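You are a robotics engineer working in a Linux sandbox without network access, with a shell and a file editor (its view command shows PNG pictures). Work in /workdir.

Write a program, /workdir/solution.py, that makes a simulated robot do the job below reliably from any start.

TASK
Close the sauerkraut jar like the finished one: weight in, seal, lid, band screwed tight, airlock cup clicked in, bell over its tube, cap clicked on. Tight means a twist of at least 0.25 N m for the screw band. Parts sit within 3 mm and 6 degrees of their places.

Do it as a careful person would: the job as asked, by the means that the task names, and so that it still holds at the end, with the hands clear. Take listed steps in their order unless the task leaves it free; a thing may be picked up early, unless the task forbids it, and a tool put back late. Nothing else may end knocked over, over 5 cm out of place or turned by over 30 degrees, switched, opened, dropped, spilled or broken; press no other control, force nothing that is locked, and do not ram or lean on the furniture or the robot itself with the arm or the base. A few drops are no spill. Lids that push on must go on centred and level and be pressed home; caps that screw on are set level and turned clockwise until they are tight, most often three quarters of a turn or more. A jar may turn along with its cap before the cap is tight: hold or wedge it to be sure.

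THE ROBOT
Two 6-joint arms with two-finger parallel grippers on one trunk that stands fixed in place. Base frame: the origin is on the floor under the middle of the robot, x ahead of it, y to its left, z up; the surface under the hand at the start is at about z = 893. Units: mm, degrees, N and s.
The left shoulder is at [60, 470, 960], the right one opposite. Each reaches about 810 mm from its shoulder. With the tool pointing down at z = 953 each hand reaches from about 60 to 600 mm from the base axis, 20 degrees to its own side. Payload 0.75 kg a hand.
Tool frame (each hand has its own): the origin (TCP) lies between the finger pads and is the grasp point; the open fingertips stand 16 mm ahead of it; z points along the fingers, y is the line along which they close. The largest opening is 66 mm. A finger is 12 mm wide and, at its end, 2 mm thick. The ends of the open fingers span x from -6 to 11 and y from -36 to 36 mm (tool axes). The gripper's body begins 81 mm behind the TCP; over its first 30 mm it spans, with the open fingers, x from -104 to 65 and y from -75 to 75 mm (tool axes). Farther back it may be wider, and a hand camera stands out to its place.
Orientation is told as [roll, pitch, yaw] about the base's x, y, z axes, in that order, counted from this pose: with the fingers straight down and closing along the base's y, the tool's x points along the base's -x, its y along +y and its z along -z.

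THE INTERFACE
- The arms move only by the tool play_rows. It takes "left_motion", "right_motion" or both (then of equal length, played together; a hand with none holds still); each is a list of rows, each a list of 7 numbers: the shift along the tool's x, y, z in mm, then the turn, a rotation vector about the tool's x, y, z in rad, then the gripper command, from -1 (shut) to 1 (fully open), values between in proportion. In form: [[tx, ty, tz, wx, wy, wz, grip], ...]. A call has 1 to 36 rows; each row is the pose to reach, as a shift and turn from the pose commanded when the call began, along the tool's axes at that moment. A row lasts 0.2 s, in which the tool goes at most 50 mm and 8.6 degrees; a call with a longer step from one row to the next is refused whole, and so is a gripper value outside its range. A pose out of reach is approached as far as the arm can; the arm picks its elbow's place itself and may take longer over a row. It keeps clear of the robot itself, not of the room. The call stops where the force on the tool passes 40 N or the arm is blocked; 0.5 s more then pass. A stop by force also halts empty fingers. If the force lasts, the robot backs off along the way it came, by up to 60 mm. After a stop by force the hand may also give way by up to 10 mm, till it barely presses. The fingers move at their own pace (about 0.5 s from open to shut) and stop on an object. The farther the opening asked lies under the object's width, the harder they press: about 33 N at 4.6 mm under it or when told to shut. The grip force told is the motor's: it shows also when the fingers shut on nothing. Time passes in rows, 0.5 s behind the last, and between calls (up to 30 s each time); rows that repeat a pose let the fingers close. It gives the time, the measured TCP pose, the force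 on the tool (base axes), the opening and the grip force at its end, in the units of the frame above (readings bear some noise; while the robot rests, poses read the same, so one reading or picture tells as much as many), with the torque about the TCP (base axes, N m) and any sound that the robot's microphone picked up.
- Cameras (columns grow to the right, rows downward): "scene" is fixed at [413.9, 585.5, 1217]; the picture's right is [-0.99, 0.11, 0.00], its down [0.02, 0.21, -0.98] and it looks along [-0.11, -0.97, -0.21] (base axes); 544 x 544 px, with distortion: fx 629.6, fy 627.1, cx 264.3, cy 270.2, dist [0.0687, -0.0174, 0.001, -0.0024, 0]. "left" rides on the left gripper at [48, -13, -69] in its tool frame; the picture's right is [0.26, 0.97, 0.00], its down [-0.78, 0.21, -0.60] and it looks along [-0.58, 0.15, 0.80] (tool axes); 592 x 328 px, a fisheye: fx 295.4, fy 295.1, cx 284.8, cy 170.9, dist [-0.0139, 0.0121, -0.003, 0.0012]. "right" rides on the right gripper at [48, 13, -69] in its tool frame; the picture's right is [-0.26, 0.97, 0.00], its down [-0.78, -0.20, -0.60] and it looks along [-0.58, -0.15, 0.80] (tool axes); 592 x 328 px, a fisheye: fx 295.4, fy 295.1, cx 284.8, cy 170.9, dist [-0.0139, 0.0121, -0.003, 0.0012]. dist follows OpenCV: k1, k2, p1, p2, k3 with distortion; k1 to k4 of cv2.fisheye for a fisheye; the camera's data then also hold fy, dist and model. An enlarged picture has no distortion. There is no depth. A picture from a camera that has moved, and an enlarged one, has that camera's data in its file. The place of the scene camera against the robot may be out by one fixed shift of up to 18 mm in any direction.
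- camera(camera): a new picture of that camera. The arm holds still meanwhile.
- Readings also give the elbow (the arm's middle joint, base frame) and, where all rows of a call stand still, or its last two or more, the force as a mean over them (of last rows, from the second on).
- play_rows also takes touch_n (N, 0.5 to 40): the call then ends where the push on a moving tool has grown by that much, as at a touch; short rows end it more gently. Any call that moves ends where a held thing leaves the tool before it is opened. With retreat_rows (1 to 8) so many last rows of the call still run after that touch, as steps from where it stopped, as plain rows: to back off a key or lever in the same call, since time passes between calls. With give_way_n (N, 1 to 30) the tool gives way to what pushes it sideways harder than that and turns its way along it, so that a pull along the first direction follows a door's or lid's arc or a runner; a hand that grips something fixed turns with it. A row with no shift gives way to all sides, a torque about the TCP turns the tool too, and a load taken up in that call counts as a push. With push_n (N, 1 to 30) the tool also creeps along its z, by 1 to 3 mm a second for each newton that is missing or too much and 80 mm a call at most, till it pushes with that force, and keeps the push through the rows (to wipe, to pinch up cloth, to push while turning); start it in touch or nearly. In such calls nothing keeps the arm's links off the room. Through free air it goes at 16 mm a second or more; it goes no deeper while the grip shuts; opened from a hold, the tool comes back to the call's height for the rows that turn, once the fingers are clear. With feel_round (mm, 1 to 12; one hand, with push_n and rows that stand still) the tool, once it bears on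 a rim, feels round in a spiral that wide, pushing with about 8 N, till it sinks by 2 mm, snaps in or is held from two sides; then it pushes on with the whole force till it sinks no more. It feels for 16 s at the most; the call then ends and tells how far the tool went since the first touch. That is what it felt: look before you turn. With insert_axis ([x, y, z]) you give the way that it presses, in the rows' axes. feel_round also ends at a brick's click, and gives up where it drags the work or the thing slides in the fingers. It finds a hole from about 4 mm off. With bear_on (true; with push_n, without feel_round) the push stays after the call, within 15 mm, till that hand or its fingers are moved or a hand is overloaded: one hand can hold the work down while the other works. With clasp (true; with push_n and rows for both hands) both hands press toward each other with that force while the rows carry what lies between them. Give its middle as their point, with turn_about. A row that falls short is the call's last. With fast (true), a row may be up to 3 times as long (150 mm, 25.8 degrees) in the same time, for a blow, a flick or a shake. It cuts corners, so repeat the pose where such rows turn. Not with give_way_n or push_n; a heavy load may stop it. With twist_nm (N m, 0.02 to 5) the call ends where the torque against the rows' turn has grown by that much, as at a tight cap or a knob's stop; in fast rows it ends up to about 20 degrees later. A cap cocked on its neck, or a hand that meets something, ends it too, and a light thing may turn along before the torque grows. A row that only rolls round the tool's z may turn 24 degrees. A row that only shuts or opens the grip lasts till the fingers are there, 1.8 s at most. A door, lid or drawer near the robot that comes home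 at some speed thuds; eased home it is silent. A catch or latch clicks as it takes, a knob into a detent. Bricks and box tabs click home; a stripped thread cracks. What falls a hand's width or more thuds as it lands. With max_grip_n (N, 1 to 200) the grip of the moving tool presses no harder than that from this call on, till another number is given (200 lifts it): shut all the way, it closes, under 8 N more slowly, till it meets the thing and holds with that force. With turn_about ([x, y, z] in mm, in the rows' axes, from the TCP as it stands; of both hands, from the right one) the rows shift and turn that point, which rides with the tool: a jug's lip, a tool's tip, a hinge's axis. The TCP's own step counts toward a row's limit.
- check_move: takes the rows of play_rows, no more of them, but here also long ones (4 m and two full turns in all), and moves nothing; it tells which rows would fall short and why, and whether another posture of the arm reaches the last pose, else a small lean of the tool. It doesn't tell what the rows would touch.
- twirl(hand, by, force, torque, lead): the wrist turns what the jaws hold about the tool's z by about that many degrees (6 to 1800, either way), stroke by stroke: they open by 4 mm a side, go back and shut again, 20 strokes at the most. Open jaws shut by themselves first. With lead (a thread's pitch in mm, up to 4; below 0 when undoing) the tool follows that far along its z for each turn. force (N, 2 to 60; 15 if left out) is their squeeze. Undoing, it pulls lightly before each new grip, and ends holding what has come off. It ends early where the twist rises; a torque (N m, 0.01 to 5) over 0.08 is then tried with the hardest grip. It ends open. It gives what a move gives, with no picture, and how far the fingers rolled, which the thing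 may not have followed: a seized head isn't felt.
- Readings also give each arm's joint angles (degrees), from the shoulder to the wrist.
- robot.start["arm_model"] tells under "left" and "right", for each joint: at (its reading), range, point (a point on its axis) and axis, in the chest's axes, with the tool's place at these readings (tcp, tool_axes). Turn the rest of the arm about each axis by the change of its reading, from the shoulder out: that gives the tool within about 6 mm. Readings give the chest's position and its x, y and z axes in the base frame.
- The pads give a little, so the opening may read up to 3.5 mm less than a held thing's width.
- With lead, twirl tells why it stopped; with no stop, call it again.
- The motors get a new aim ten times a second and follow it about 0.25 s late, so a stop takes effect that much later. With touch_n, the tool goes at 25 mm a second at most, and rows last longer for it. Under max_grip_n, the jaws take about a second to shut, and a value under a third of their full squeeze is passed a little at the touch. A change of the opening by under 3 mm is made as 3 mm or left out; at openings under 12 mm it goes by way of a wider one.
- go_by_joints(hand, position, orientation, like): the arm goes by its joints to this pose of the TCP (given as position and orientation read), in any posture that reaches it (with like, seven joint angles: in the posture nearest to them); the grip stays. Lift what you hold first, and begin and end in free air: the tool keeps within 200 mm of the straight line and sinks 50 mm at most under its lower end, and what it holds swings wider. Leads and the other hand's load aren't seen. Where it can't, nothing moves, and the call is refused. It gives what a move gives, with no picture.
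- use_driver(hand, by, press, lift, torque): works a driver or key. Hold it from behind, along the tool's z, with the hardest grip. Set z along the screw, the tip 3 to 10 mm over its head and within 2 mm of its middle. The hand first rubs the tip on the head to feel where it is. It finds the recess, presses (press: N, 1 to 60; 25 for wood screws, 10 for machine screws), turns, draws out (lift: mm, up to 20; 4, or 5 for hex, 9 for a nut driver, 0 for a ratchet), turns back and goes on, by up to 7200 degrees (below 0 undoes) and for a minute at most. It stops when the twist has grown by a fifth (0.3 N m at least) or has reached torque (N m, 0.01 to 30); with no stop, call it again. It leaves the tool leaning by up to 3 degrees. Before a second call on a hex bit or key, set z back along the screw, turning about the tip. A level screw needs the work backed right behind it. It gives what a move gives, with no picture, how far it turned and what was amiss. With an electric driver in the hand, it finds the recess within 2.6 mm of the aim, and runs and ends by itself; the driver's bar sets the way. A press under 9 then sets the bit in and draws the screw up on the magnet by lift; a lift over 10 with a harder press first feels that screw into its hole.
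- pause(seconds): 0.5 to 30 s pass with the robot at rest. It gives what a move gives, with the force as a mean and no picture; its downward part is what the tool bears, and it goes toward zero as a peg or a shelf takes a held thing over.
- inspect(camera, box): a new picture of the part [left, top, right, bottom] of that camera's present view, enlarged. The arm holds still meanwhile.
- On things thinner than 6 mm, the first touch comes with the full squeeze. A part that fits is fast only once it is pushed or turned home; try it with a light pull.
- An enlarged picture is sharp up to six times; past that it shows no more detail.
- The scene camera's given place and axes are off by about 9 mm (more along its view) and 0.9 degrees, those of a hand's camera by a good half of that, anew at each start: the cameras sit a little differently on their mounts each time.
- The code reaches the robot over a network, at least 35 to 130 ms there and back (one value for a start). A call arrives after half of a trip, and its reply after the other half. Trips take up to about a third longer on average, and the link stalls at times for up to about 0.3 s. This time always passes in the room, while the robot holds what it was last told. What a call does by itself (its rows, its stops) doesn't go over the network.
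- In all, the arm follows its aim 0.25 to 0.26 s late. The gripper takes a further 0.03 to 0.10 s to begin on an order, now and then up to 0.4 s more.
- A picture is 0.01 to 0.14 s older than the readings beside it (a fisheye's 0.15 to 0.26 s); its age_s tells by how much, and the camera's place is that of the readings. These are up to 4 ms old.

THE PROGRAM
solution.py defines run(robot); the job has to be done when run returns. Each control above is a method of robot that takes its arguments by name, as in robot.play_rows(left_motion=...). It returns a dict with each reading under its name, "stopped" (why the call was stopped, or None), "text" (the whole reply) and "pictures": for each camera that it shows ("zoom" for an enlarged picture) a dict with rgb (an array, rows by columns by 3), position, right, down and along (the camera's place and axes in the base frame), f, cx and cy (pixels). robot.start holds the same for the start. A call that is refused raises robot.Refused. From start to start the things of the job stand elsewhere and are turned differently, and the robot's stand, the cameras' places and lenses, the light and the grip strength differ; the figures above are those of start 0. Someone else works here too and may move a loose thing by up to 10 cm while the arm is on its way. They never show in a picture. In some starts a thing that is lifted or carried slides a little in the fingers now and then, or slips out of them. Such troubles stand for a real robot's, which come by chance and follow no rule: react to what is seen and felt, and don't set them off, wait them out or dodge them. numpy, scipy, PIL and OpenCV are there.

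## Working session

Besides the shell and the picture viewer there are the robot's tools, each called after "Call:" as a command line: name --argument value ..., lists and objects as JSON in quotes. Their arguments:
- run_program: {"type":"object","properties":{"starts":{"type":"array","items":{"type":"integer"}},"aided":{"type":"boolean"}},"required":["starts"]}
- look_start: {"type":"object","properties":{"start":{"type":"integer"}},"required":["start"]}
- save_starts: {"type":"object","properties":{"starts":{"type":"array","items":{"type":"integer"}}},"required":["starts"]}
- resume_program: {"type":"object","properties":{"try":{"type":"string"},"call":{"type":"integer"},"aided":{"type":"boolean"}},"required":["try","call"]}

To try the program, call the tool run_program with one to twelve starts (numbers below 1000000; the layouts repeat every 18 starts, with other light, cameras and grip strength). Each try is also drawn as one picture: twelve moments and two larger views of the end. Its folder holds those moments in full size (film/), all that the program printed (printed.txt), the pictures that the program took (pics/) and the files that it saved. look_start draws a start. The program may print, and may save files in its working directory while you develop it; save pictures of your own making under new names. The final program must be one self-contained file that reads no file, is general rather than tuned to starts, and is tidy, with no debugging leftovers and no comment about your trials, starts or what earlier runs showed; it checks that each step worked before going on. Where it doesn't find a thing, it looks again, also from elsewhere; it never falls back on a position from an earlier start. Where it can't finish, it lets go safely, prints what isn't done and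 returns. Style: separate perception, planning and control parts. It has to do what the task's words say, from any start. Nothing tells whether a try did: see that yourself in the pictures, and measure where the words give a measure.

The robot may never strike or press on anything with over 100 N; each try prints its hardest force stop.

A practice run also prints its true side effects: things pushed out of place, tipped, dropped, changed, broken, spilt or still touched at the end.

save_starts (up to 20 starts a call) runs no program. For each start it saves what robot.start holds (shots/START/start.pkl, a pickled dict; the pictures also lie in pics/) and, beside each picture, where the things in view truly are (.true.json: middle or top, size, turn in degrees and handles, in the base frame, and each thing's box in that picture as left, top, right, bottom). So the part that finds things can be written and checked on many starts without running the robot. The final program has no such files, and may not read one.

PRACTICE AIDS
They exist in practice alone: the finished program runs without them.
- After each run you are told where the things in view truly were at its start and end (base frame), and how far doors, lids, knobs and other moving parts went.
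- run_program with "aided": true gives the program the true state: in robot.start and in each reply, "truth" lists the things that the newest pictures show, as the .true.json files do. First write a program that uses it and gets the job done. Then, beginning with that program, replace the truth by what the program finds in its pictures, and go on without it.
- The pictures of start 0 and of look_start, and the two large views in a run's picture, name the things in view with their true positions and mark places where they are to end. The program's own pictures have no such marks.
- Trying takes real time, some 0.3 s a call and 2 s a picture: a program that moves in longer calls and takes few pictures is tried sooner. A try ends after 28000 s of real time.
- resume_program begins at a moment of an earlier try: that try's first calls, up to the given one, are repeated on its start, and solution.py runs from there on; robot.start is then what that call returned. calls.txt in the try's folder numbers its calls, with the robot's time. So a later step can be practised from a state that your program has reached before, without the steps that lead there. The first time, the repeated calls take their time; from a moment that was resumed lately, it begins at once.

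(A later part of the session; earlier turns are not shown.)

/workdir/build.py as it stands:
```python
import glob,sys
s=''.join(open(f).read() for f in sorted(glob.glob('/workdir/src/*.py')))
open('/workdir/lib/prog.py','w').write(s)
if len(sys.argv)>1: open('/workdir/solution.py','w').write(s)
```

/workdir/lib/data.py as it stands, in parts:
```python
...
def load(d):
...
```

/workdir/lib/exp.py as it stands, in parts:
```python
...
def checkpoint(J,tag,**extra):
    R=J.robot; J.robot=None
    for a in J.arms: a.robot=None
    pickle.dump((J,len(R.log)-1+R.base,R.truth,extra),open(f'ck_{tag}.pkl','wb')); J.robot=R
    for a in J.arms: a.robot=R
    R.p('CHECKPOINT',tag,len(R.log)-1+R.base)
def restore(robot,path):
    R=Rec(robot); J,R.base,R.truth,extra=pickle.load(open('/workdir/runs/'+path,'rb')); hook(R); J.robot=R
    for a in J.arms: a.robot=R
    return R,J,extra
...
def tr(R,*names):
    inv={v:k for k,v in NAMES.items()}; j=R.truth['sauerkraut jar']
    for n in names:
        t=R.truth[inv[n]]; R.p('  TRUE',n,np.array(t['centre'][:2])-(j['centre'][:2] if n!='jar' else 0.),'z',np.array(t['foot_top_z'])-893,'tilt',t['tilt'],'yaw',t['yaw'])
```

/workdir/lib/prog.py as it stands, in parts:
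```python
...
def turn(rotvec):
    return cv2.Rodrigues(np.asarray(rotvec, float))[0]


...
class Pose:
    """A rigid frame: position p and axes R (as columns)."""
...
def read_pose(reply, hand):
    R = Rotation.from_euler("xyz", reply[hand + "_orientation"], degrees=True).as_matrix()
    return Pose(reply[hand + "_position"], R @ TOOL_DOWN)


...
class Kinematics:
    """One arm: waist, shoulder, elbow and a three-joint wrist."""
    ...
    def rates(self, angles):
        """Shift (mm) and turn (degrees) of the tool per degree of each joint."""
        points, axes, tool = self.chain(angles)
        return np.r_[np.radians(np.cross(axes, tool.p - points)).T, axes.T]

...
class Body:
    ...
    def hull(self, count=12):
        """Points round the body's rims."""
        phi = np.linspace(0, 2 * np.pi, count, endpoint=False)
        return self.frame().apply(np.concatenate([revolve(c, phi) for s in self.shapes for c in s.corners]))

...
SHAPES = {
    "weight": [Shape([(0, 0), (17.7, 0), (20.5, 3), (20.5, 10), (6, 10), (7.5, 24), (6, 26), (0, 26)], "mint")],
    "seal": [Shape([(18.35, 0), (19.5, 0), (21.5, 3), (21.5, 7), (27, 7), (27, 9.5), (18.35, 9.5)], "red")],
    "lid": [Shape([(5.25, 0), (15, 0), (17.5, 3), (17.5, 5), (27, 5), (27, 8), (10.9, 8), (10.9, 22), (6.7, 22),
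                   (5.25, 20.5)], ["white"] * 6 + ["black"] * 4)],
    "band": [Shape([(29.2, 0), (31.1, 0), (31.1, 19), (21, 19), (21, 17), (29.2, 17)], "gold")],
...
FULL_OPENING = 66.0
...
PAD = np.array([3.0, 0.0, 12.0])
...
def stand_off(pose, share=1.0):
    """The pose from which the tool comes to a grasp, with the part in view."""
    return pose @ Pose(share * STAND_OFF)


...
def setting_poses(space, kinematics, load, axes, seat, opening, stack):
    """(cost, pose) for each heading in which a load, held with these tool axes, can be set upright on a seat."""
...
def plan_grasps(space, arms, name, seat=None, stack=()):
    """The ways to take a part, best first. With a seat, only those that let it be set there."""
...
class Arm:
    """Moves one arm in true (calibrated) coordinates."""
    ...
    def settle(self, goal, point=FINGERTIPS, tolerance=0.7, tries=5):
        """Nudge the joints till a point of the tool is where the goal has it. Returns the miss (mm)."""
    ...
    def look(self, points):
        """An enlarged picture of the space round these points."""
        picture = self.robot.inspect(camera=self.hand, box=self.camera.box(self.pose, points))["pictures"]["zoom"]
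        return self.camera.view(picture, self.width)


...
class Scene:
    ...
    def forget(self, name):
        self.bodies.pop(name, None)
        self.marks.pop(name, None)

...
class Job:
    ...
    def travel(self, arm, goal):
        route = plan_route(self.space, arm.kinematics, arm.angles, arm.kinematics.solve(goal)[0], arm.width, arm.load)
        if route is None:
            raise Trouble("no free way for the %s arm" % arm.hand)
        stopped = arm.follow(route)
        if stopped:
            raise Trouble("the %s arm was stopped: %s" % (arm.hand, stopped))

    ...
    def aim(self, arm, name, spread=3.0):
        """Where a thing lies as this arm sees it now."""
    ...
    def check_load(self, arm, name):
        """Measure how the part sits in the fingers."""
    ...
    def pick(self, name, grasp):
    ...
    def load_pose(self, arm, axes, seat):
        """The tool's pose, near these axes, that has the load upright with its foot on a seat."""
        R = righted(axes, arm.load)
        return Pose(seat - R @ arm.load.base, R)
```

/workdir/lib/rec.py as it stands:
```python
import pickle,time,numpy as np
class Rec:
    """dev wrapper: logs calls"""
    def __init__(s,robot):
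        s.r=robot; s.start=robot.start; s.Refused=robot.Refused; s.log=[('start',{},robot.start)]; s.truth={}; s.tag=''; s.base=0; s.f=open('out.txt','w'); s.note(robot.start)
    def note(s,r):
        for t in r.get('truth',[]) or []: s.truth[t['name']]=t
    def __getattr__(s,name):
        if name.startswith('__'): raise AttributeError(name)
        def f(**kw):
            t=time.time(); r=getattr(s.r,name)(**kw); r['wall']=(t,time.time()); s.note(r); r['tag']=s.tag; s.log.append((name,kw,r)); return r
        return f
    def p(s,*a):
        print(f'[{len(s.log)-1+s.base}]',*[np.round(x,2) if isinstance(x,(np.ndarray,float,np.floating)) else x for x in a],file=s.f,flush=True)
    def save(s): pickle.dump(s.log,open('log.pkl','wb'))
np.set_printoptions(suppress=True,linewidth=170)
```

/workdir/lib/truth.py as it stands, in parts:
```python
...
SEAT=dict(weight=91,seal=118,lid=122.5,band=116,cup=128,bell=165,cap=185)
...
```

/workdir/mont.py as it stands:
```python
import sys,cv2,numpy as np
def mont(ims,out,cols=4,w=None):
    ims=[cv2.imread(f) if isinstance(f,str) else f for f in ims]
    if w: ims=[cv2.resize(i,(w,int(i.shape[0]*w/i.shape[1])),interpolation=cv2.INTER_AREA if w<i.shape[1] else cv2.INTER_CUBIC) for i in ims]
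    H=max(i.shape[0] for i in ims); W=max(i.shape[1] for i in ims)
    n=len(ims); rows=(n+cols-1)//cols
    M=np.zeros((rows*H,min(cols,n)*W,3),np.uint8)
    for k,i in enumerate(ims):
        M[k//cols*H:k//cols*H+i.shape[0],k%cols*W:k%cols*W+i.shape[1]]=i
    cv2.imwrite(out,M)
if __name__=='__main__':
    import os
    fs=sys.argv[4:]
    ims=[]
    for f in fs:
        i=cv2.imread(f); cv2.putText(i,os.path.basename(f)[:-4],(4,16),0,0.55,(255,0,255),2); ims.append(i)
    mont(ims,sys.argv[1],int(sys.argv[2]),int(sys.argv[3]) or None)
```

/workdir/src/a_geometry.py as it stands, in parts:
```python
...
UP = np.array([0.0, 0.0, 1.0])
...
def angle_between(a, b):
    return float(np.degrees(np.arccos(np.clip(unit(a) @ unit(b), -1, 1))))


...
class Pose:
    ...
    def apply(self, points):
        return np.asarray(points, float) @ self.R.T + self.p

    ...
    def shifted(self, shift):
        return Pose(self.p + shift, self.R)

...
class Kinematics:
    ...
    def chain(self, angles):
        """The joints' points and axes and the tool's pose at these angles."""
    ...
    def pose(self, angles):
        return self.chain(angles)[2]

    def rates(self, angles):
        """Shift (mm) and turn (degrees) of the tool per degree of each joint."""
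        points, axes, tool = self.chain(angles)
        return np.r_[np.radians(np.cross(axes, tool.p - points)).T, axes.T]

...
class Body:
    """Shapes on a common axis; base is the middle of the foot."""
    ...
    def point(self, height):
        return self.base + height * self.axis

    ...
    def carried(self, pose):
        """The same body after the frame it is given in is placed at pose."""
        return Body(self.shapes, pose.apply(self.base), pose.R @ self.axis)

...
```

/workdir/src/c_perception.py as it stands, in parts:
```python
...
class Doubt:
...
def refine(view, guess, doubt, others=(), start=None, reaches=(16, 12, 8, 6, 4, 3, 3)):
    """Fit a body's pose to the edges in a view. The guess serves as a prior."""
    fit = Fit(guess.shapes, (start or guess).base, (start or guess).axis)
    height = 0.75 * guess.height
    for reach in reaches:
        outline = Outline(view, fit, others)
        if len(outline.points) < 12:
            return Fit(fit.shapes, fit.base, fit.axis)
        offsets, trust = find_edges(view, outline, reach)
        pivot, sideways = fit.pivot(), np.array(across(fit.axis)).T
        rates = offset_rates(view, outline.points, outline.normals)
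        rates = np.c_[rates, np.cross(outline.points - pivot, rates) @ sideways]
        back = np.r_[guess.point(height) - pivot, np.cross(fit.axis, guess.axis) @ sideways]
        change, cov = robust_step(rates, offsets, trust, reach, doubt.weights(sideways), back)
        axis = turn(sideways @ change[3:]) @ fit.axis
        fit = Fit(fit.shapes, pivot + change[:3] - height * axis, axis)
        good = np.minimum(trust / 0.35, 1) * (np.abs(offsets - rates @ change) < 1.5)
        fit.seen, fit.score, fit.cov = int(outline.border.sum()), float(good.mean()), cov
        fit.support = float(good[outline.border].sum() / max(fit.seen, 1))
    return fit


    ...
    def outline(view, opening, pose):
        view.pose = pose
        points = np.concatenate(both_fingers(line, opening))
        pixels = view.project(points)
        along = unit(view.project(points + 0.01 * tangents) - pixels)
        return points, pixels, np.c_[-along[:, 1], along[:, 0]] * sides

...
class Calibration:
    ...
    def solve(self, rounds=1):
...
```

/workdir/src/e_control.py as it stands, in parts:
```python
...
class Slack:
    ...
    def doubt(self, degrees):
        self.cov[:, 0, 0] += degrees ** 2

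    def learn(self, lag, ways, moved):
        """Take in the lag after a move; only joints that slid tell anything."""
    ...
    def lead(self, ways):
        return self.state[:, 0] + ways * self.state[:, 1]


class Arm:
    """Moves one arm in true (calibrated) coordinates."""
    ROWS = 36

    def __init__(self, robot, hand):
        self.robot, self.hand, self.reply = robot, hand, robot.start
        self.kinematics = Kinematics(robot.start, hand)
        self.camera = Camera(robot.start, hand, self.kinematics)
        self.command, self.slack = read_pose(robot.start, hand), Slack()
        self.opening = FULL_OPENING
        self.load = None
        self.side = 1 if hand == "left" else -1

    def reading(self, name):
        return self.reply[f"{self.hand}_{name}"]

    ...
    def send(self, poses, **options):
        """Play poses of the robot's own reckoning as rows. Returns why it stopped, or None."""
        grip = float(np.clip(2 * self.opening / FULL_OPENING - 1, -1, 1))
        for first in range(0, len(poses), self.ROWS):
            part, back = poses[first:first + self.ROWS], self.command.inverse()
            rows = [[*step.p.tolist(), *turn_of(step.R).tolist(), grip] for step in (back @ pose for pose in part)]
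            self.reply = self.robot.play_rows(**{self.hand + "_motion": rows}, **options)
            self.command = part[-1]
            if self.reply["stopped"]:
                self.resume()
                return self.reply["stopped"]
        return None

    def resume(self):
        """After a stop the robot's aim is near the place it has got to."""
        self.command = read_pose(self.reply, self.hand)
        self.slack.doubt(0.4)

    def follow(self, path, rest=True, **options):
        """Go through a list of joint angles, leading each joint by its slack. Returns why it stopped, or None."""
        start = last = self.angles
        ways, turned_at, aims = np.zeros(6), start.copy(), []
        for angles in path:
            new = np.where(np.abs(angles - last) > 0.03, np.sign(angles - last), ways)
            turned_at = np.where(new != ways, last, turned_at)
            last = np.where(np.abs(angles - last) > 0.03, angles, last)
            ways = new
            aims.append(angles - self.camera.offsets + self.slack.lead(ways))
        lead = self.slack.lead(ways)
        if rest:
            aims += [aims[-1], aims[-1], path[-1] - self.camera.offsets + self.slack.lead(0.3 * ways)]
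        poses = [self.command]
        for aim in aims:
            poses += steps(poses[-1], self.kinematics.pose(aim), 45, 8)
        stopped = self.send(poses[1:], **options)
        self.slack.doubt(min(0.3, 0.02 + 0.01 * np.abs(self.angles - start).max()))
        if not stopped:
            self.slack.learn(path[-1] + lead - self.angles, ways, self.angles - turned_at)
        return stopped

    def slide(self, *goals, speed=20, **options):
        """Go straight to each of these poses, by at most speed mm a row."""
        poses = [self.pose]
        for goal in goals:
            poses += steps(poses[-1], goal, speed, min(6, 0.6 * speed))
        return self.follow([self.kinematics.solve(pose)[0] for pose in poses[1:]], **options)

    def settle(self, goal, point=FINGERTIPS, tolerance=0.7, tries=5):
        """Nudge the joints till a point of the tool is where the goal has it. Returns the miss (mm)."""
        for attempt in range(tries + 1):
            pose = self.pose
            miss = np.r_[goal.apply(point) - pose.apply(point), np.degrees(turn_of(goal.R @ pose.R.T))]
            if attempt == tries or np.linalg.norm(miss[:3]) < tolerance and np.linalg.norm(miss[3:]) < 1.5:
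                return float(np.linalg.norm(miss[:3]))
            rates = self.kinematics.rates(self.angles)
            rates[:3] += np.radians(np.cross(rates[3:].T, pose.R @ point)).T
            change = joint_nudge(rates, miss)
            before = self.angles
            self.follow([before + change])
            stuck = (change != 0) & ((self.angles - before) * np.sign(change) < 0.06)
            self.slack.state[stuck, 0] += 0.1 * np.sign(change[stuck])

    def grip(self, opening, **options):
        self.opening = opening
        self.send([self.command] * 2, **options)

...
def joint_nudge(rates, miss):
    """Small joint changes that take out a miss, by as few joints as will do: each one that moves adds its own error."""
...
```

```bash
cd /workdir; d=$(ls -d runs/* | tail -1); cat $d/out.txt | cut -c1-200; tail -5 $d/printed.txt; python3 mont.py /tmp/m.png 5 300 $d/ov/*
```

```text
[289] aim cup [ 0.56  2.36 -1.11] tilt 0.76 sup 0.73 0.61 150 [0.22 0.33 0.28]
[289] 9.96 [[ 1.    0.   -0.  ]
 [ 0.   -0.91 -0.41]
 [-0.    0.41 -0.91]]
[292] aim cup [ 0.56 -2.35 -2.51] tilt 0.33 sup 0.72 0.55 158 [0.11 0.2  0.3 ]
[294] aim cup [-0.22 -1.49 -1.31] tilt 0.05 sup 0.72 0.56 210 [0.07 0.14 0.22]
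[301] settled 1.22
[302] grip 33.0 18.1
[304] load cup [-0.76  1.22  1.74] turned 0.64 sup 0.75 0.57 184 [0.06 0.11 0.15] [0.14 0.13] w 33.0
[304]   TRUE cup [-96. -10.] z [17. 58.] tilt 90 yaw -33.0
[304] 0.75 [ 34.16   3.22 125.87 142.85  44.9   28.68]
[307] load cup [-0.07 -0.14 -0.02] turned 0.14 sup 0.72 0.58 184 [0.09 0.16 0.09] [0.14 0.12] w 32.6
[307]   TRUE cup [ 3. 14.] z [169. 235.] tilt 2 yaw 165.0
[307]   TRUE jar [425. 114.] z [  0. 125.] tilt 0 yaw -97.0
[307] est [  6.37  12.65 201.22]
[308] aim band [-0.02 -0.67  0.41] tilt 0.38 sup 0.58 0.68 246 [0.11 0.15 0.3 ]
[309] aim lid [-0.62  0.39 -0.28] tilt 0.61 sup 0.0 0.95 0 [0.12 0.27 0.37]
[309] [ 425.99  114.3  1005.33] [ 425.92  114.65 1014.98]
[316] load cup [ 0.09  0.07 -0.21] turned 0.04 sup 0.69 0.59 185 [0.09 0.18 0.09] [0.14 0.12] w 32.6
[317] aim band [-0.24 -0.4  -0.01] tilt 0.43 sup 0.46 0.58 209 [0.1  0.14 0.27]
[317]   TRUE cup [-2.  3.] z [150. 215.] tilt 0 yaw 160.0
[322] CHECKPOINT cupover 322
[323] down 32.0 [-0.13 -0.45 37.07] 0.32 [1.7, -1.5, -1.1] 32.6 None [] []
[324]   TRUE cup [-1.  2.] z [151. 217.] tilt 0 yaw 160.0
[324]   TRUE jar [425. 114.] z [  0. 125.] tilt 0 yaw -97.0
[325] down 30.0 [ 0.06 -0.21 36.97] 0.37 [1.2, -1.1, 1.7] 32.6 None [] []
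[326] down 28.0 [ 0.3  -0.16 37.1 ] 0.59 [1.2, -0.9, 4.3] 32.6 None [] []
[327] down 26.0 [ 0.18  0.37 34.5 ] 0.56 [0.9, -1.1, 3.2] 32.6 None [] []
[328]   TRUE cup [-1.  3.] z [149. 214.] tilt 0 yaw 160.0
[328]   TRUE jar [425. 114.] z [  0. 125.] tilt 0 yaw -97.0
[329] down 24.0 [ 0.78  0.14 32.71] 0.58 [0.9, -0.3, 4.2] 32.6 None [] []
[330] down 22.0 [ 0.85 -0.15 30.7 ] 0.57 [0.4, -0.4, 4.3] 32.6 None [] []
[331] down 20.0 [ 0.04  0.07 29.33] 0.63 [-0.2, -0.8, 4.6] 32.6 None [] []
[332]   TRUE cup [-1.  3.] z [143. 209.] tilt 0 yaw 160.0
[332]   TRUE jar [425. 114.] z [  0. 125.] tilt 0 yaw -97.0
[333] down 18.0 [-0.09 -0.8  27.97] 0.75 [0.5, -2.5, 4.9] 32.6 None [] []
[334] down 16.0 [-0.22 -0.94 24.74] 0.61 [0.0, 0.3, 4.3] 32.6 None [] []
[335] down 14.0 [-0.03 -0.87 23.03] 0.55 [1.1, -1.0, 4.5] 32.6 None [] []
[336]   TRUE cup [-1.  1.] z [137. 203.] tilt 1 yaw 161.0
[336]   TRUE jar [425. 114.] z [  0. 125.] tilt 0 yaw -97.0
[337] down 12.0 [-0.29 -0.84 20.82] 0.5 [0.9, -2.0, 4.6] 32.6 None [] []
[338] down 10.0 [-0.44 -0.84 18.83] 0.58 [0.8, -1.2, 4.3] 32.6 None [] []
[339] down 8.0 [-0.44 -0.78 16.85] 0.61 [1.2, -1.1, 5.5] 32.5 None [] []
[340]   TRUE cup [-1.  1.] z [130. 198.] tilt 3 yaw 162.0
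[340]   TRUE jar [425. 114.] z [  0. 125.] tilt 0 yaw -97.0
[341] down 6.0 [-0.31 -1.05 16.62] 0.86 [0.2, -0.3, 6.5] 32.5 None [] []
[342] down 4.0 [-0.09 -1.38 16.5 ] 1.2 [-1.0, -0.4, 6.4] 32.3 None [] []
[343] down 2.0 [ 0.44 -1.85 16.77] 1.49 [-0.2, -0.4, 7.0] 32.3 None [] []
[344]   TRUE cup [-1.  1.] z [130. 197.] tilt 3 yaw 162.0
[344]   TRUE jar [425. 114.] z [  0. 125.] tilt 0 yaw -97.0
```

```bash
cd /workdir; python3 -c "
import pickle
L=pickle.load(open('runs/019_start3/log.pkl','rb'))
print(L[-2][2]['text']); print(L[-2][2].keys())
import glob
S=set()
for f in glob.glob('runs/01[2-9]*/log.pkl'):
  for n,k,r in pickle.load(open(f,'rb')):
    for l in r.get('text','').split('\n'): S.add(l.split(':')[0])
print(S)
"
```

```text
time_s: 467.6
left_position: [421.7, 126.3, 1068.8]
left_orientation: [-123.8, 87.1, -2.9]
left_contact_force: [-0.2, -0.4, 7.0]
left_wrist_torque: [0.22, 0.13, 0.09]
left_grip_width: 32.3
left_finger_force: 19.3
left_joint angles: [33.6, 4.1, 0.0, 125.7, 144.2, 47.6, 24.2]
left_elbow: [127.1, 425.1, 1254.9]
right_position: [225.4, -406.6, 1151.5]
right_orientation: [-0.2, -0.3, 20.3]
right_contact_force: [-0.4, 0.3, -0.3]
right_wrist_torque: [-0.01, -0.02, 0.0]
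right_grip_width: 65.9
right_finger_force: 0.1
right_joint angles: [21.1, -31.4, 0.0, 101.1, -0.2, 110.0, 0.8]
right_elbow: [-38.0, -508.0, 1246.8]
left joints allow a turn about the tool's z of: [200.0, -150.0]
chest position: [-0.0, 0.1, 960.0]
chest axes: [[1.0, 0.0, 0.0001], [0.0, 1.0, 0.0], [-0.0001, 0.0, 1.0]]
dict_keys(['stopped', 'text', 'time_s', 'left_position', 'left_orientation', 'left_contact_force', 'left_wrist_torque', 'left_grip_width', 'left_finger_force', 'left_joint angles', 'left_elbow', 'right_position', 'right_orientation', 'right_contact_force', 'right_wrist_torque', 'right_grip_width', 'right_finger_force', 'right_joint angles', 'right_elbow', "left joints allow a turn about the tool's z of", 'chest position', 'chest axes', 'truth', 'pictures', 'wall', 'tag'])
{'left_joint angles', '3.24 times; it has an f, cx and cy of its own', '2.68 times; it has an f, cx and cy of its own', 'strokes', '2.95 times; it has an f, cx and cy of its own', '2.76 times; it has an f, cx and cy of its own', '4.10 times; it has an f, cx and cy of its own', 'left_elbow', '2.77 times; it has an f, cx and cy of its own', '3.83 times; it has an f, cx and cy of its own', '2.62 times; it has an f, cx and cy of its own', '5.46 times; it has an f, cx and cy of its own', '4.83 times; it has an f, cx and cy of its own', '5.03 times; it has an f, cx and cy of its own', '3.25 times; it has an f, cx and cy of its own', '4.28 times; it has an f, cx and cy of its own', 'fingers rolled', '3.81 times; it has an f, cx and cy of its own', 'left_wrist_torque', '5.76 times; it has an f, cx and cy of its own', '3.30 times; it has an f, cx and cy of its own', '2.11 times; it has an f, cx and cy of its own', '2.39 times; it has an f, cx and cy of its own', 'right_contact_force', '5.68 times; it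 has an f, cx and cy of its own', '1.72 times; it has an f, cx and cy of its own', "left joints allow a turn about the tool's z of", 'left_position', '2.74 times; it has an f, cx and cy of its own', '2.70 times; it has an f, cx and cy of its own', '2.73 times; it has an f, cx and cy of its own', '2.59 times; it has an f, cx and cy of its own', '3.80 times; it has an f, cx and cy of its own', 'right_finger_force', '2.79 times; it has an f, cx and cy of its own', '4.13 times; it has an f, cx and cy of its own', '2.63 times; it has an f, cx and cy of its own', '3.27 times; it has an f, cx and cy of its own', '3.19 times; it has an f, cx and cy of its own', '4.36 times; it has an f, cx and cy of its own', 'right_orientation', 'left_finger_force', '4.21 times; it has an f, cx and cy of its own', '3.67 times; it has an f, cx and cy of its own', '2.66 times; it has an f, cx and cy of its own', '2.88 times; it has an f, cx and cy of its own', 'stopped in row 8 (left hand)', '2.33 times; it has an f, cx and cy of its own', 'chest position', '2.10 times; it has an f, cx and cy of its own', '3.43 times; it has an f, cx and cy of its own', '2.86 times; it has an f, cx and cy of its own', '2.65 times; it has an f, cx and cy of its own', '2.56 times; it has an f, cx and cy of its own', '3.29 times; it has an f, cx and cy of its own', '3.46 times; it has an f, cx and cy of its own', 'left_orientation', '3.12 times; it has an f, cx and cy of its own', '4.96 times; it has an f, cx and cy of its own', '2.07 times; it has an f, cx and cy of its own', '1.81 times; it has an f, cx and cy of its own', '3.22 times; it has an f, cx and cy of its own', '3.92 times; it has an f, cx and cy of its own', 'stopped in row 3 (left hand)', '3.65 times; it has an f, cx and cy of its own', 'taken', 'right_position',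 '2.38 times; it has an f, cx and cy of its own', '3.62 times; it has an f, cx and cy of its own', '4.76 times; it has an f, cx and cy of its own', '2.75 times; it has an f, cx and cy of its own', '3.10 times; it has an f, cx and cy of its own', '3.15 times; it has an f, cx and cy of its own', '2.72 times; it has an f, cx and cy of its own', 'right_mean force', 'right_wrist_torque', 'right_grip_width', '5.23 times; it has an f, cx and cy of its own', '1.57 times; it has an f, cx and cy of its own', '2.71 times; it has an f, cx and cy of its own', '1.56 times; it has an f, cx and cy of its own', '4.52 times; it has an f, cx and cy of its own', '5.70 times; it has an f, cx and cy of its own', '4.47 times; it has an f, cx and cy of its own', '3.23 times; it has an f, cx and cy of its own', 'right_joint angles', 'stopped', '2.47 times; it has an f, cx and cy of its own', 'time_s', 'right_elbow', '2.45 times; it has an f, cx and cy of its own', '2.57 times; it has an f, cx and cy of its own', '2.61 times; it has an f, cx and cy of its own', '3.70 times; it has an f, cx and cy of its own', '2.43 times; it has an f, cx and cy of its own', '5.71 times; it has an f, cx and cy of its own', 'left_grip_width', '2.58 times; it has an f, cx and cy of its own', 'chest axes', '3.68 times; it has an f, cx and cy of its own', '4.66 times; it has an f, cx and cy of its own', '4.23 times; it has an f, cx and cy of its own', '4.15 times; it has an f, cx and cy of its own', '4.25 times; it has an f, cx and cy of its own', '2.03 times; it has an f, cx and cy of its own', 'left_mean force', "right joints allow a turn about the tool's z of", 'left_contact_force', '2.69 times; it has an f, cx and cy of its own', '3.60 times; it has an f, cx and cy of its own', '3.32 times; it has an f, cx and cy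 of its own', '5.22 times; it has an f, cx and cy of its own', '2.06 times; it has an f, cx and cy of its own', '2.64 times; it has an f, cx and cy of its own', '2.84 times; it has an f, cx and cy of its own', '2.49 times; it has an f, cx and cy of its own'}
```

View /tmp/m.png

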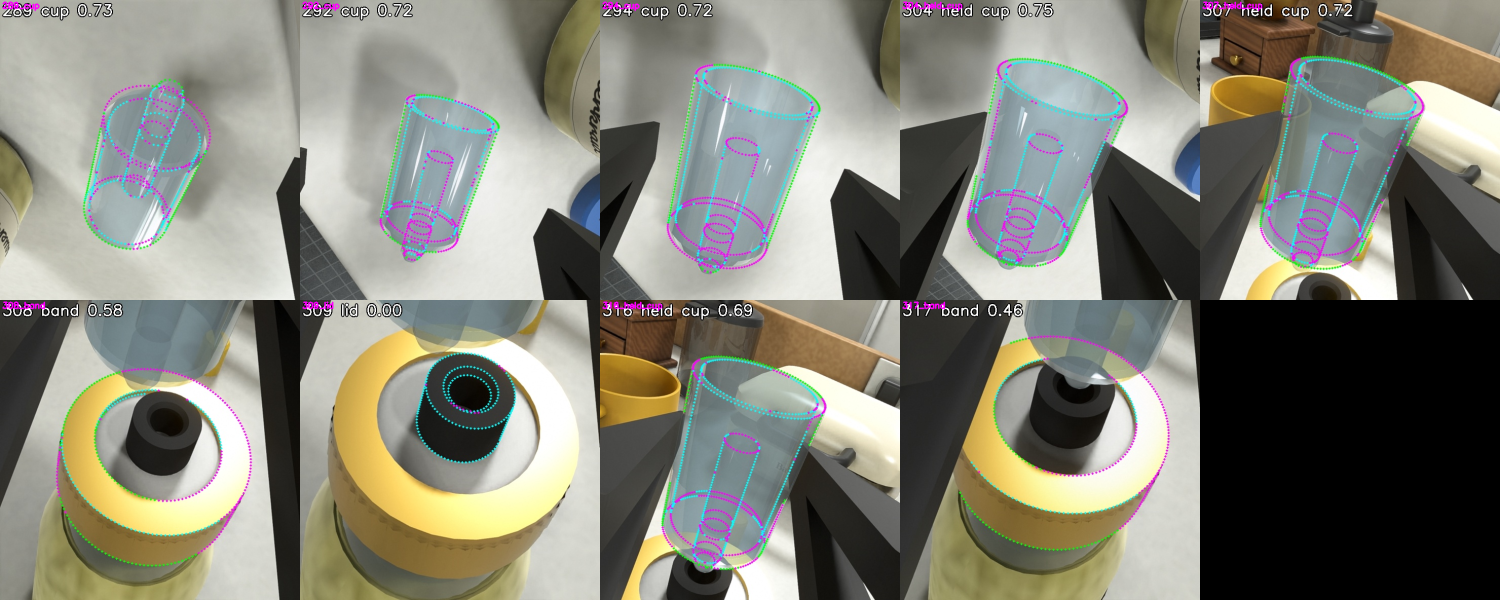

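```bash
cd /workdir; cat > /tmp/k.py <<'E'
import sys; sys.path.insert(0,'/workdir/lib')
from exp import *
X=[];Y=[]
for ck,run in(('018_start3/ck_staged','019_start3'),('016_start3/ck_tight','018_start3'),('012_start3/ck_end','014_start3')):
    J=pickle.load(open(f'/workdir/runs/{ck}.pkl','rb'))[0]
    for n,kw,r in pickle.load(open(f'/workdir/runs/{run}/log.pkl','rb')):
        for a in J.arms:
            if n=='play_rows' and a.hand+'_motion' in kw:
                row=kw[a.hand+'_motion'][-1]; a.command=a.command@Pose(row[:3],turn(row[3:6]))
                q=a.kinematics.solve(read_pose(r,a.hand))[0]; qc=a.kinematics.solve(a.command)[0]
                Jm=a.kinematics.rates(q); w=np.r_[np.array(r[a.hand+'_contact_force'])/1000*np.degrees(1),r[a.hand+'_wrist_torque']]
                X.append(qc-q); Y.append(-Jm.T@w)
X=np.array(X);Y=np.array(Y)
for i in range(6):
    k,b=np.polyfit(X[:,i],Y[:,i],1); print(i,'Nm/deg %.3f Nm/rad %.0f'%(k,np.degrees(k)),'b %.2f'%b,'res %.3f'%np.std(Y[:,i]-k*X[:,i]-b),'sdX %.2f'%X[:,i].std(),len(X))
E
python3 /tmp/k.py
```

```text
0 Nm/deg 0.037 Nm/rad 2 b 0.00 res 0.314 sdX 0.78 96
1 Nm/deg 0.385 Nm/rad 22 b 0.14 res 1.212 sdX 1.17 96
2 Nm/deg 0.047 Nm/rad 3 b 0.59 res 1.752 sdX 1.55 96
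3 Nm/deg 0.021 Nm/rad 1 b -0.01 res 0.136 sdX 2.27 96
4 Nm/deg -0.208 Nm/rad -12 b 0.35 res 1.189 sdX 1.13 96
5 Nm/deg 0.004 Nm/rad 0 b 0.01 res 0.042 sdX 2.44 96
```

```bash
cd /workdir; cat >> /tmp/k.py <<'E'
n=sum(1 for e in pickle.load(open('/workdir/runs/019_start3/log.pkl','rb')) if e[0]=='play_rows')
for x,y in list(zip(X,Y))[0:n:2]+[(X[n-1],Y[n-1])]: print(x.round(2),y.round(2))
E
python3 /tmp/k.py | tail -24
```

```text
4 Nm/deg -0.208 Nm/rad -12 b 0.35 res 1.189 sdX 1.13 96
5 Nm/deg 0.004 Nm/rad 0 b 0.01 res 0.042 sdX 2.44 96
[-0.19 -2.09  2.07  0.06 -1.45 -2.08] [ 0.04 -0.77  0.84  0.11  0.93  0.01]
[-1.4  -0.33  0.43  1.6  -0.72 -4.1 ] [ 0.05 -0.73 -1.13 -0.03 -0.52  0.04]
[-1.18 -0.57  0.49  1.68 -0.86 -4.19] [-0.2  -1.65 -2.22 -0.14 -0.65  0.06]
[-1.15 -0.62  0.62  1.79 -0.76 -4.08] [-0.16 -0.48 -0.45 -0.03  0.06  0.02]
[-1.23 -0.64  0.69  1.84 -0.66 -4.33] [0.12 0.11 0.88 0.12 0.32 0.01]
[-1.17 -0.39  0.71  1.97 -0.84 -4.23] [-0.07 -0.04 -0.04  0.08 -0.01  0.06]
[-1.16 -0.88  0.69  1.58 -0.52 -3.99] [-0.33 -0.85  0.52 -0.13  0.62 -0.03]
[-1.56  0.93 -0.98 -5.23  1.72  3.99] [-0.21 -0.99 -0.36  0.05  0.19 -0.02]
[-1.59  1.04 -0.89 -4.94  1.98  3.26] [-0.01 -0.21  0.2  -0.06 -0.09 -0.01]
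[-1.51  0.81 -0.89 -4.43  1.69  3.09] [ 0.03  0.    0.56 -0.07  0.13  0.01]
[-1.51  0.78 -0.91 -4.46  1.25  3.25] [-0.08  0.63  1.16 -0.09 -0.12  0.09]
[-1.52  0.79 -1.54 -5.13  1.8   3.65] [ 0.05 -1.22 -1.15  0.26  0.44  0.07]
[-1.52  0.77 -1.11 -4.42  1.92  3.03] [-0.22 -2.02 -0.91  0.14  0.47 -0.04]
[-1.55  1.01 -0.95 -4.6   1.52  3.15] [-0.06 -0.67  0.08 -0.07  0.03 -0.07]
[-1.48  1.41 -0.66 -4.14  1.84  2.75] [ 0.16  1.73  1.9  -0.31 -0.45  0.03]
[-1.5   1.38 -0.72 -4.46  1.84  3.  ] [ 0.3   1.71  1.7  -0.29 -0.37  0.04]
[-1.57  1.52 -0.83 -4.56  1.81  3.  ] [-0.28  2.02  1.78 -0.16 -0.6   0.06]
[-1.6   1.32 -0.75 -4.44  1.54  2.82] [ 0.15  2.    1.64 -0.25 -0.58  0.04]
[-1.6   1.39 -0.72 -4.28  1.7   2.66] [-0.36  1.87  2.07 -0.2  -0.61  0.04]
[-1.67  1.42 -0.84 -4.56  1.6   2.95] [ 0.08  2.31  2.36 -0.35 -0.68  0.03]
[-1.6   1.51 -0.67 -4.58  1.1   2.75] [-0.39  2.98  2.29 -0.26 -0.96  0.  ]
[-1.6   1.6  -0.48 -4.59  1.05  2.68] [-0.12  3.2   2.66 -0.38 -1.01  0.  ]
```

```bash
cd /workdir; cat > /tmp/k.py <<'E'
import sys; sys.path.insert(0,'/workdir/lib')
from exp import *
for run in('012_start3','009_start6'):
  L=pickle.load(open(f'/workdir/runs/{run}/log.pkl','rb')); st=L[0][2]
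  for h in('left','right'):
    k=Kinematics(st,h); c=read_pose(st,h); X=[];Y=[];Q=[]
    for n,kw,r in L:
        if n=='play_rows' and h+'_motion' in kw:
            if r['stopped']: break
            row=kw[h+'_motion'][-1]; c=c@Pose(row[:3],turn(row[3:6]))
            q=k.solve(read_pose(r,h))[0]; qc=k.solve(c)[0]
            w=np.r_[np.array(r[h+'_contact_force'])/1000*np.degrees(1),r[h+'_wrist_torque']]
            X.append(qc-q); Y.append(-k.rates(q).T@w); Q.append(q)
    X=np.array(X);Y=np.array(Y); print(run,h,len(X))
    if len(X)<8: continue
    for i in range(6):
        a,b=np.polyfit(X[:,i],Y[:,i],1); print('  ',i,'Nm/deg %.3f Nm/rad %.0f'%(a,np.degrees(a)),'b %.2f'%b,'res %.3f Nm = %.2f deg'%(np.std(Y[:,i]-a*X[:,i]-b),np.std(Y[:,i]-a*X[:,i]-b)/a),'X %.2f+-%.2f'%(X[:,i].mean(),X[:,i].std()))
E
python3 /tmp/k.py
```

```text
012_start3 left 113
   0 Nm/deg 0.457 Nm/rad 26 b 0.01 res 0.245 Nm = 0.54 deg X 0.03+-0.09
   1 Nm/deg 0.880 Nm/rad 50 b 0.39 res 1.050 Nm = 1.19 deg X -0.43+-0.40
   2 Nm/deg 1.280 Nm/rad 73 b 0.30 res 1.686 Nm = 1.32 deg X 0.09+-0.32
   3 Nm/deg -0.008 Nm/rad -0 b 0.02 res 0.094 Nm = -12.16 deg X -0.09+-0.22
   4 Nm/deg 0.980 Nm/rad 56 b 0.46 res 1.081 Nm = 1.10 deg X -0.10+-0.22
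   5 Nm/deg 0.006 Nm/rad 0 b 0.00 res 0.031 Nm = 5.51 deg X -0.01+-0.21
012_start3 right 11
   0 Nm/deg -0.031 Nm/rad -2 b 0.01 res 0.222 Nm = -7.10 deg X 0.54+-0.46
   1 Nm/deg -0.021 Nm/rad -1 b 0.31 res 0.945 Nm = -45.19 deg X 0.31+-0.38
   2 Nm/deg -0.073 Nm/rad -4 b 0.70 res 1.755 Nm = -23.99 deg X -0.54+-0.42
   3 Nm/deg 0.194 Nm/rad 11 b 0.13 res 0.085 Nm = 0.44 deg X -0.58+-0.31
   4 Nm/deg 0.133 Nm/rad 8 b 0.49 res 1.415 Nm = 10.68 deg X 0.10+-0.41
   5 Nm/deg -0.061 Nm/rad -3 b 0.01 res 0.016 Nm = -0.26 deg X 0.40+-0.34Traceback (most recent call last):
  File "/tmp/k.py", line 4, in <module>
    L=pickle.load(open(f'/workdir/runs/{run}/log.pkl','rb')); st=L[0][2]
                                                                 ~~~~^^^
IndexError: tuple index out of range
```

```bash
cd /workdir; python3 - <<'E'
s=open('src/e_control.py').read()
s=s.replace('''    ROWS = 36
''','''    ROWS = 36
    STIFFNESS = np.array([43.0, 265.0, 227.0, 11.0, 37.0, 10.0])  # N m per radian
''')
s=s.replace('''        self.opening = FULL_OPENING
        self.load = None
''','''        self.opening, self.load, self.adrift, self.clicks = FULL_OPENING, None, False, 0
''')
s=s.replace('''            self.command = part[-1]
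            if self.reply["stopped"]:
                self.resume()
                return self.reply["stopped"]
        return None

    def resume(self):
        """After a stop the robot's aim is near the place it has got to."""
        self.command = read_pose(self.reply, self.hand)
        self.slack.doubt(0.4)
''','''            self.command = part[-1]
            self.clicks += "click" in self.reply["text"]
            if self.reply["stopped"]:
                # The robot's aim is now somewhere near the place it has got to; the next free move tells where.
                self.command, self.adrift = read_pose(self.reply, self.hand), True
                return self.reply["stopped"]
        return None
''')
s=s.replace('''        if not stopped:
            self.slack.learn(''','''        if self.adrift and not stopped and not self.load and self.opening > self.width - 1:
            self.command = self.kinematics.pose(self.angles - self.camera.offsets + self.slack.lead(0.3 * ways))
            self.adrift = False
        elif not stopped and not self.adrift:
            self.slack.learn(''')
s=s.replace('''            rates = self.kinematics.rates(self.angles)
            rates[:3] += np.radians(np.cross(rates[3:].T, pose.R @ point)).T
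            change = joint_nudge(rates, miss)''','''            change = joint_nudge(self.kinematics.rates(self.angles, point), miss)''')
s=s.replace('''    def grip(self''','''    def bear(self, rest, force, point, rows=4):
        """From a command at rest, wind up the joints' springs so that a point of the tool bears with a force."""
        torques = np.degrees(self.kinematics.rates(self.angles, point)[:3].T @ force) / 1000
        start, goal = self.kinematics.solve(self.command)[0], self.kinematics.solve(rest)[0] + np.degrees(torques / self.STIFFNESS)
        rows = max(rows, int(np.abs(goal - start).max() / 3))
        return self.send([self.kinematics.pose(start + (goal - start) * k / rows) for k in range(1, rows + 1)])

    def grip(self''')
open('src/e_control.py','w').write(s)
s=open('src/a_geometry.py').read()
s=s.replace('''    def rates(self, angles):
        """Shift (mm) and turn (degrees) of the tool per degree of each joint."""
        points, axes, tool = self.chain(angles)
        return np.r_[np.radians(np.cross(axes, tool.p - points)).T, axes.T]''','''    def rates(self, angles, point):
        """Shift (mm) of a point of the tool and turn (degrees) of the tool per degree of each joint."""
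        points, axes, tool = self.chain(angles)
        return np.r_[np.radians(np.cross(axes, tool.apply(point) - points)).T, axes.T]''')
open('src/a_geometry.py','w').write(s)
s=open('src/c_perception.py').read()
s=s.replace("fit.support = float(good[outline.border].sum() / max(fit.seen, 1))","fit.support = float(good[outline.border].mean()) if fit.seen >= 12 else fit.score")
open('src/c_perception.py','w').write(s)
s=open('lib/exp.py').read()
s=s.replace("    for a in J.arms: a.robot=R\n    return R,J,extra","    for a in J.arms: a.robot=R; a.__dict__.setdefault('adrift',False); a.__dict__.setdefault('clicks',0)\n    return R,J,extra")
s+='''
def odd(r): return [l for l in r['text'].split('\\n') if not l.startswith(('left','right','chest','time_s'))]
def peek(R,a,*names):
    R.inspect(camera=a.hand,box=[140,10,450,320]); tr(R,*names)
'''
open('lib/exp.py','w').write(s)
E
python3 build.py
cat > solution.py <<'E'
import sys; sys.path.insert(0,'/workdir/lib')
from exp import *
def run(robot):
    R,J,x=restore(robot,'019_start3/ck_cupover.pkl'); a,hd=J.arms; P=x['P']; b=x['b']
    try:
        a.slide(J.load_pose(a,P.R,b.point(16)),speed=4); L=a.load.carried(a.pose); R.p(L.base-b.base,odd(a.reply)); peek(R,a,'cup')
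        a.grip(0,max_grip_n=200); rest=a.command; q0=a.angles; checkpoint(J,'cupin',P=P,b=b)
        for F in (3,6,9,12,16,20,25,0):
            s=a.bear(rest,-F*UP,a.load.base); L=a.load.carried(a.pose)
            R.p('push',F,L.base-b.base,angle_between(L.axis,UP),a.angles-q0,a.reading('contact_force'),a.width,s,odd(a.reply)); peek(R,a,'cup','jar')
        a.grip(50); a.load=None; a.slide(a.pose.shifted(35*UP)); a.grip(66); peek(R,a,'cup','jar')
        J.bodies['cup']=Body(SHAPES['cup'],b.point(15.8)); J.stack+=('cup',)
        checkpoint(J,'cupdone',P=P,b=b)
    finally: R.save()
E
```

```text
(no output)
```

Call:
resume_program --try "019_start3" --call 322 --aided true

```text
start 3: the program ran to its end; ended at 471 s after 23 calls; force stops 0; side effects: none; picture: runs/020_start3/film.png
truly, at the start (base frame, mm): sauerkraut jar middle [422.0, 113.0, 955.0], turned -100.0 degrees; pickle weight middle [326.0, 250.0, 906.0], turned -129.0 degrees; jar seal middle [331.0, 138.0, 898.0], turned -113.0 degrees; airlock lid middle [383.0, -54.0, 904.0], turned -52.0 degrees; airlock bell middle [478.0, -59.0, 908.0], turned 94.0 degrees; screw band middle [441.0, 209.0, 902.0], turned -158.0 degrees; airlock cup middle [660.0, 183.0, 910.0], turned -98.0 degrees; dust cap middle [427.0, 27.0, 899.0], turned 156.0 degrees; waffle iron lid middle [470.0, -248.0, 982.0], turned to -0.0 degrees (shut 0.0, open 100.0); waffle iron dial middle [528.0, -162.0, 929.0], turned to 0.0 degrees (shut 0.0, open 90.0); airlock stand middle [532.0, 210.0, 903.0], turned -180.0 degrees; waffle iron middle [470.0, -265.0, 929.0], turned -180.0 degrees; finished kraut jar middle [620.0, 70.0, 992.0], turned -135.0 degrees; batter jug middle [634.0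, -59.0, 943.0], turned 110.0 degrees
truly, at the end (base frame, mm): sauerkraut jar middle [425.0, 103.0, 955.0], turned -92.0 degrees; pickle weight middle [424.0, 101.0, 996.0], turned -143.0 degrees; airlock lid middle [424.0, 103.0, 1026.0], turned -25.0 degrees; airlock bell middle [478.0, -59.0, 908.0], turned 94.0 degrees; screw band middle [425.0, 103.0, 1016.0], turned 23.0 degrees; airlock cup middle [424.0, 103.0, 1055.0], turned 166.0 degrees; dust cap middle [427.0, 27.0, 899.0], turned 156.0 degrees; airlock stand middle [532.0, 210.0, 903.0], turned -180.0 degrees; finished kraut jar middle [620.0, 70.0, 992.0], turned -135.0 degrees; batter jug middle [634.0, -59.0, 943.0], turned 110.0 degrees; waffle iron lid middle [470.0, -248.0, 982.0], turned to -0.0 degrees (shut 0.0, open 100.0); waffle iron dial middle [528.0, -162.0, 929.0], turned to 0.0 degrees (shut 0.0, open 90.0); waffle iron middle [470.0, -265.0, 929.0], turned -180.0 degrees; top baking drawer middle [540.0, 56.0, 743.0], slid to 0.0 (shut 0.0, open 392.0)
truly, parts that move: waffle iron lid turns from 0 (shut) to 100 (open) degrees: -0 at the start, -0 to -0 on the way, -0 at the end; waffle iron dial turns from 0 (shut) to 90 (open) degrees: 0 at the start, 0 to 0 on the way, 0 at the end; top baking drawer slides from 0 (shut) to 392 (open) mm: 0 at the start, 0 to 0 on the way, 0 at the end; second baking drawer slides from 0 (shut) to 392 (open) mm: 0 at the start, 0 to 0 on the way, 0 at the end
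```

```bash
cd /workdir; d=$(ls -d runs/* | tail -1); cat $d/out.txt | cut -c1-220; tail -5 $d/printed.txt
```

```text
[323] [-0.77 -0.66 16.57] []
[324]   TRUE cup [-1.  2.] z [130. 197.] tilt 2 yaw 157.0
[325] CHECKPOINT cupin 325
[326] push 3 [-0.82 -0.47 16.22] 0.42 [-0.18  0.   -0.09 -0.89  0.03 -0.06] [0.8, -0.3, 5.3] 32.6 None []
[327]   TRUE cup [-2.  1.] z [130. 196.] tilt 2 yaw 157.0
[327]   TRUE jar [425. 114.] z [  0. 125.] tilt 0 yaw -97.0
[328] push 6 [-0.98 -0.03 15.84] 0.81 [-0.28 -0.1  -0.18 -1.6  -0.29  0.23] [2.3, -0.7, 8.4] 32.6 None []
[329]   TRUE cup [-2.  1.] z [130. 196.] tilt 1 yaw 157.0
[329]   TRUE jar [425. 114.] z [  0. 125.] tilt 0 yaw -97.0
[330] push 9 [-1.03  0.96 15.23] 1.79 [-0.33 -0.33 -0.2  -2.29 -0.88 -0.01] [2.2, -2.4, 14.3] 32.6 None []
[331]   TRUE cup [-2.  1.] z [129. 196.] tilt 2 yaw 158.0
[331]   TRUE jar [425. 114.] z [  0. 125.] tilt 0 yaw -97.0
[332] push 12 [-1.68  1.47 13.42] 2.24 [-0.52 -0.33 -0.24 -3.39 -1.09  0.61] [1.6, -1.6, 17.7] 32.3 None ['heard: snap']
[333]   TRUE cup [-2.  2.] z [129. 195.] tilt 1 yaw 159.0
[333]   TRUE jar [424. 114.] z [  0. 126.] tilt 1 yaw -97.0
[334] push 16 [-0.86  3.42 11.16] 2.88 [-0.62 -0.48 -0.24 -3.81 -2.02  0.91] [4.6, -5.0, 24.4] 32.2 None []
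[335]   TRUE cup [-1.  0.] z [129. 195.] tilt 0 yaw 163.0
[335]   TRUE jar [424. 116.] z [  0. 125.] tilt 0 yaw -94.0
[336] push 20 [-1.35  4.95  6.21] 4.36 [-0.7  -0.52 -0.3  -5.29 -3.26  1.6 ] [-0.2, 3.2, 27.8] 32.0 None []
[337]   TRUE cup [-1.  0.] z [129. 195.] tilt 0 yaw 164.0
[337]   TRUE jar [424. 116.] z [  0. 125.] tilt 0 yaw -93.0
[338] push 25 [-3.07  7.22 -4.6 ] 6.22 [-0.82 -0.14  0.03 -6.82 -4.31  2.38] [3.4, -2.2, 29.0] 32.0 None []
[339]   TRUE cup [-1.  1.] z [129. 195.] tilt 0 yaw 165.0
[339]   TRUE jar [424. 116.] z [  0. 125.] tilt 0 yaw -93.0
[340] push 0 [-1.35  2.48  4.4 ] 1.66 [-0.48  0.65  0.5  -1.43 -0.33  0.51] [-4.0, 1.8, -3.0] 32.0 None []
[341]   TRUE cup [0. 6.] z [138. 205.] tilt 3 yaw 166.0
[341]   TRUE jar [425. 110.] z [  8. 137.] tilt 3 yaw -92.0
[345]   TRUE cup [-1.  0.] z [130. 195.] tilt 0 yaw 166.0
[345]   TRUE jar [425. 103.] z [  0. 125.] tilt 0 yaw -92.0
[345] CHECKPOINT cupdone 345
```

```bash
cd /workdir
cat > /tmp/k2.py <<'E'
import sys; sys.path.insert(0,'/workdir/lib')
from exp import *
J=pickle.load(open('/workdir/runs/020_start3/ck_cupin.pkl','rb'))[0]; a=J.arms[0]; k=a.kinematics; c=a.command; l0=k.solve(c)[0]-k.solve(read_pose(a.reply,'left'))[0]
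for n,kw,r in pickle.load(open('/workdir/runs/020_start3/log.pkl','rb'))[4:19]:
    if n=='play_rows':
        row=kw['left_motion'][-1]; c=c@Pose(row[:3],turn(row[3:6])); q=k.solve(read_pose(r,'left'))[0]; lag=k.solve(c)[0]-q-l0
        F=-np.array(r['left_contact_force'])+(0,0,4); t=np.degrees(k.rates(q,PAD)[:3].T@F)/1000
        print(F.round(1),lag.round(2),t.round(2),np.degrees(t/lag).round(),r['left_wrist_torque'])
E
python3 /tmp/k2.py
cat > solution.py <<'E'
import sys; sys.path.insert(0,'/workdir/lib')
from exp import *
def run(robot):
    R,J,x=restore(robot,'020_start3/ck_cupdone.pkl'); a,hd=J.arms
    try:
        jar=J.bodies['jar']; jar.base[:2]=np.array(R.truth['sauerkraut jar']['centre'][:2])+(1,0)
        for n in J.stack[1:]: J.scene.forget(n); J.bodies[n]=Body(SHAPES[n],jar.point(SEAT[n]))
        a.slide(stand_off(a.pose,.6)); J.aim(a,'cup',4)
        for name,h in(('bell',176),('cap',192)):
            g=plan_grasps(J.space,J.arms,name,jar.point(h),J.stack)[0]; a=g.arm; R.p(name,a.hand,g.cost,angle_between(g.relative.R[:,2],-UP))
            J.pick(name,g); tr(R,name)
            c,P=setting_poses(J.space,a.kinematics,a.load,a.pose.R,jar.point(h),a.width,J.stack)[0]
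            J.travel(a,J.load_pose(a,P.R,jar.point(220))); J.check_load(a,name); cup=J.aim(a,'cup',6); b=J.aim(a,'band',4); R.p(cup.base-b.base)
            Q=J.load_pose(a,P.R,cup.point(70)); a.slide(Q); a.settle(Q,a.load.base); J.check_load(a,name); cup=J.aim(a,'cup'); tr(R,name,'cup')
            Q=J.load_pose(a,P.R,cup.point(70)); a.settle(Q,a.load.base)
            checkpoint(J,name,P=P,cup=cup,hand=J.arms.index(a))
            for k in ((56,46) if name=='bell' else (64,61,58,55,52)):
                a.slide(J.load_pose(a,P.R,cup.point(k)),speed=3); R.p(k,a.load.carried(a.pose).base-cup.base,a.reading('contact_force'),odd(a.reply)); peek(R,a,name)
            a.grip(a.width+8,max_grip_n=200); R.p(odd(a.reply)); a.load=None; a.slide(a.pose.shifted(25*UP)); a.grip(66); a.look(cup.hull()); tr(R,name,'cup','jar')
        a.grip(0); tip=np.array([8.2,0,16]) if P.R[2,0]<0 else np.array([-1.8,0,16]); Q=Pose(cup.point(76)-P.R@tip,P.R); a.slide(Q); a.settle(Q,tip)
        checkpoint(J,'overcap',P=P,cup=cup,hand=J.arms.index(a))
        a.slide(Q.shifted(-7*UP),speed=2); rest=a.command; q0=a.angles; a.STIFFNESS=np.array([43,265,227,30,37,10.])
        for F in (3,6,9,12,16,20,25,0):
            s=a.bear(rest,-F*UP,tip)
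            R.p('push',F,a.pose.apply(tip)-cup.base,a.angles-q0,a.reading('contact_force'),s,odd(a.reply)); peek(R,a,'cap')
        a.slide(Q.shifted(30*UP)); a.grip(66); a.look(cup.hull()); tr(R,'bell','cap','cup','jar')
    finally: R.save()
E
```

```text
[-0.8  0.3 -1.3] [ 0.18  0.32  0.43 -0.21 -0.89  0.04] [ 0.17  0.56  0.71 -0.16 -0.19 -0.  ] [56. 99. 94. 45. 12. -2.] [-0.31, -0.1, -0.07]
[-2.3  0.7 -4.4] [ 0.28  0.75  0.83 -0.63 -1.44 -0.24] [ 0.56  1.95  2.3  -0.53 -0.65 -0.01] [113. 148. 158.  48.  26.   1.] [-0.29, -0.24, -0.16]
[ -2.2   2.4 -10.3] [ 0.34  1.31  1.18 -1.1  -1.7   0.01] [-0.1   4.8   4.97 -0.84 -1.83 -0.  ] [-17. 211. 241.  44.  62. -17.] [-0.28, -0.09, 0.04]
[ -1.6   1.6 -13.7] [ 0.52  1.63  1.55 -1.14 -2.32 -0.57] [-0.02  6.6   6.23 -1.1  -2.45 -0.  ] [ -2. 233. 231.  55.  61.   0.] [-0.46, -0.12, -0.06]
[ -4.6   5.  -20.4] [ 0.62  2.2   1.96 -2.33 -2.48 -0.82] [-0.21  9.49  9.93 -1.71 -3.59 -0.01] [-20. 247. 290.  42.  83.   0.] [-0.36, 0.08, 0.18]
[  0.2  -3.2 -23.8] [ 0.71  2.68  2.45 -2.31 -2.33 -1.48] [ 1.1  12.07  9.74 -1.95 -4.1  -0.01] [ 89. 258. 228.  48. 101.   0.] [-0.59, 0.06, -0.04]
[ -3.4   2.2 -25. ] [ 0.82  2.83  2.66 -2.66 -2.55 -2.19] [ 0.39 12.08 11.38 -2.11 -4.3  -0.01] [ 27. 244. 246.  45.  97.   0.] [-0.72, 0.05, 0.06]
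[ 4.  -1.8  7. ] [ 0.48 -0.65 -0.48  1.44  0.34 -0.53] [-0.75 -3.07 -3.79  0.84  1.07  0.01] [-88. 271. 449.  33. 182.  -1.] [0.33, 0.11, 0.05]
```

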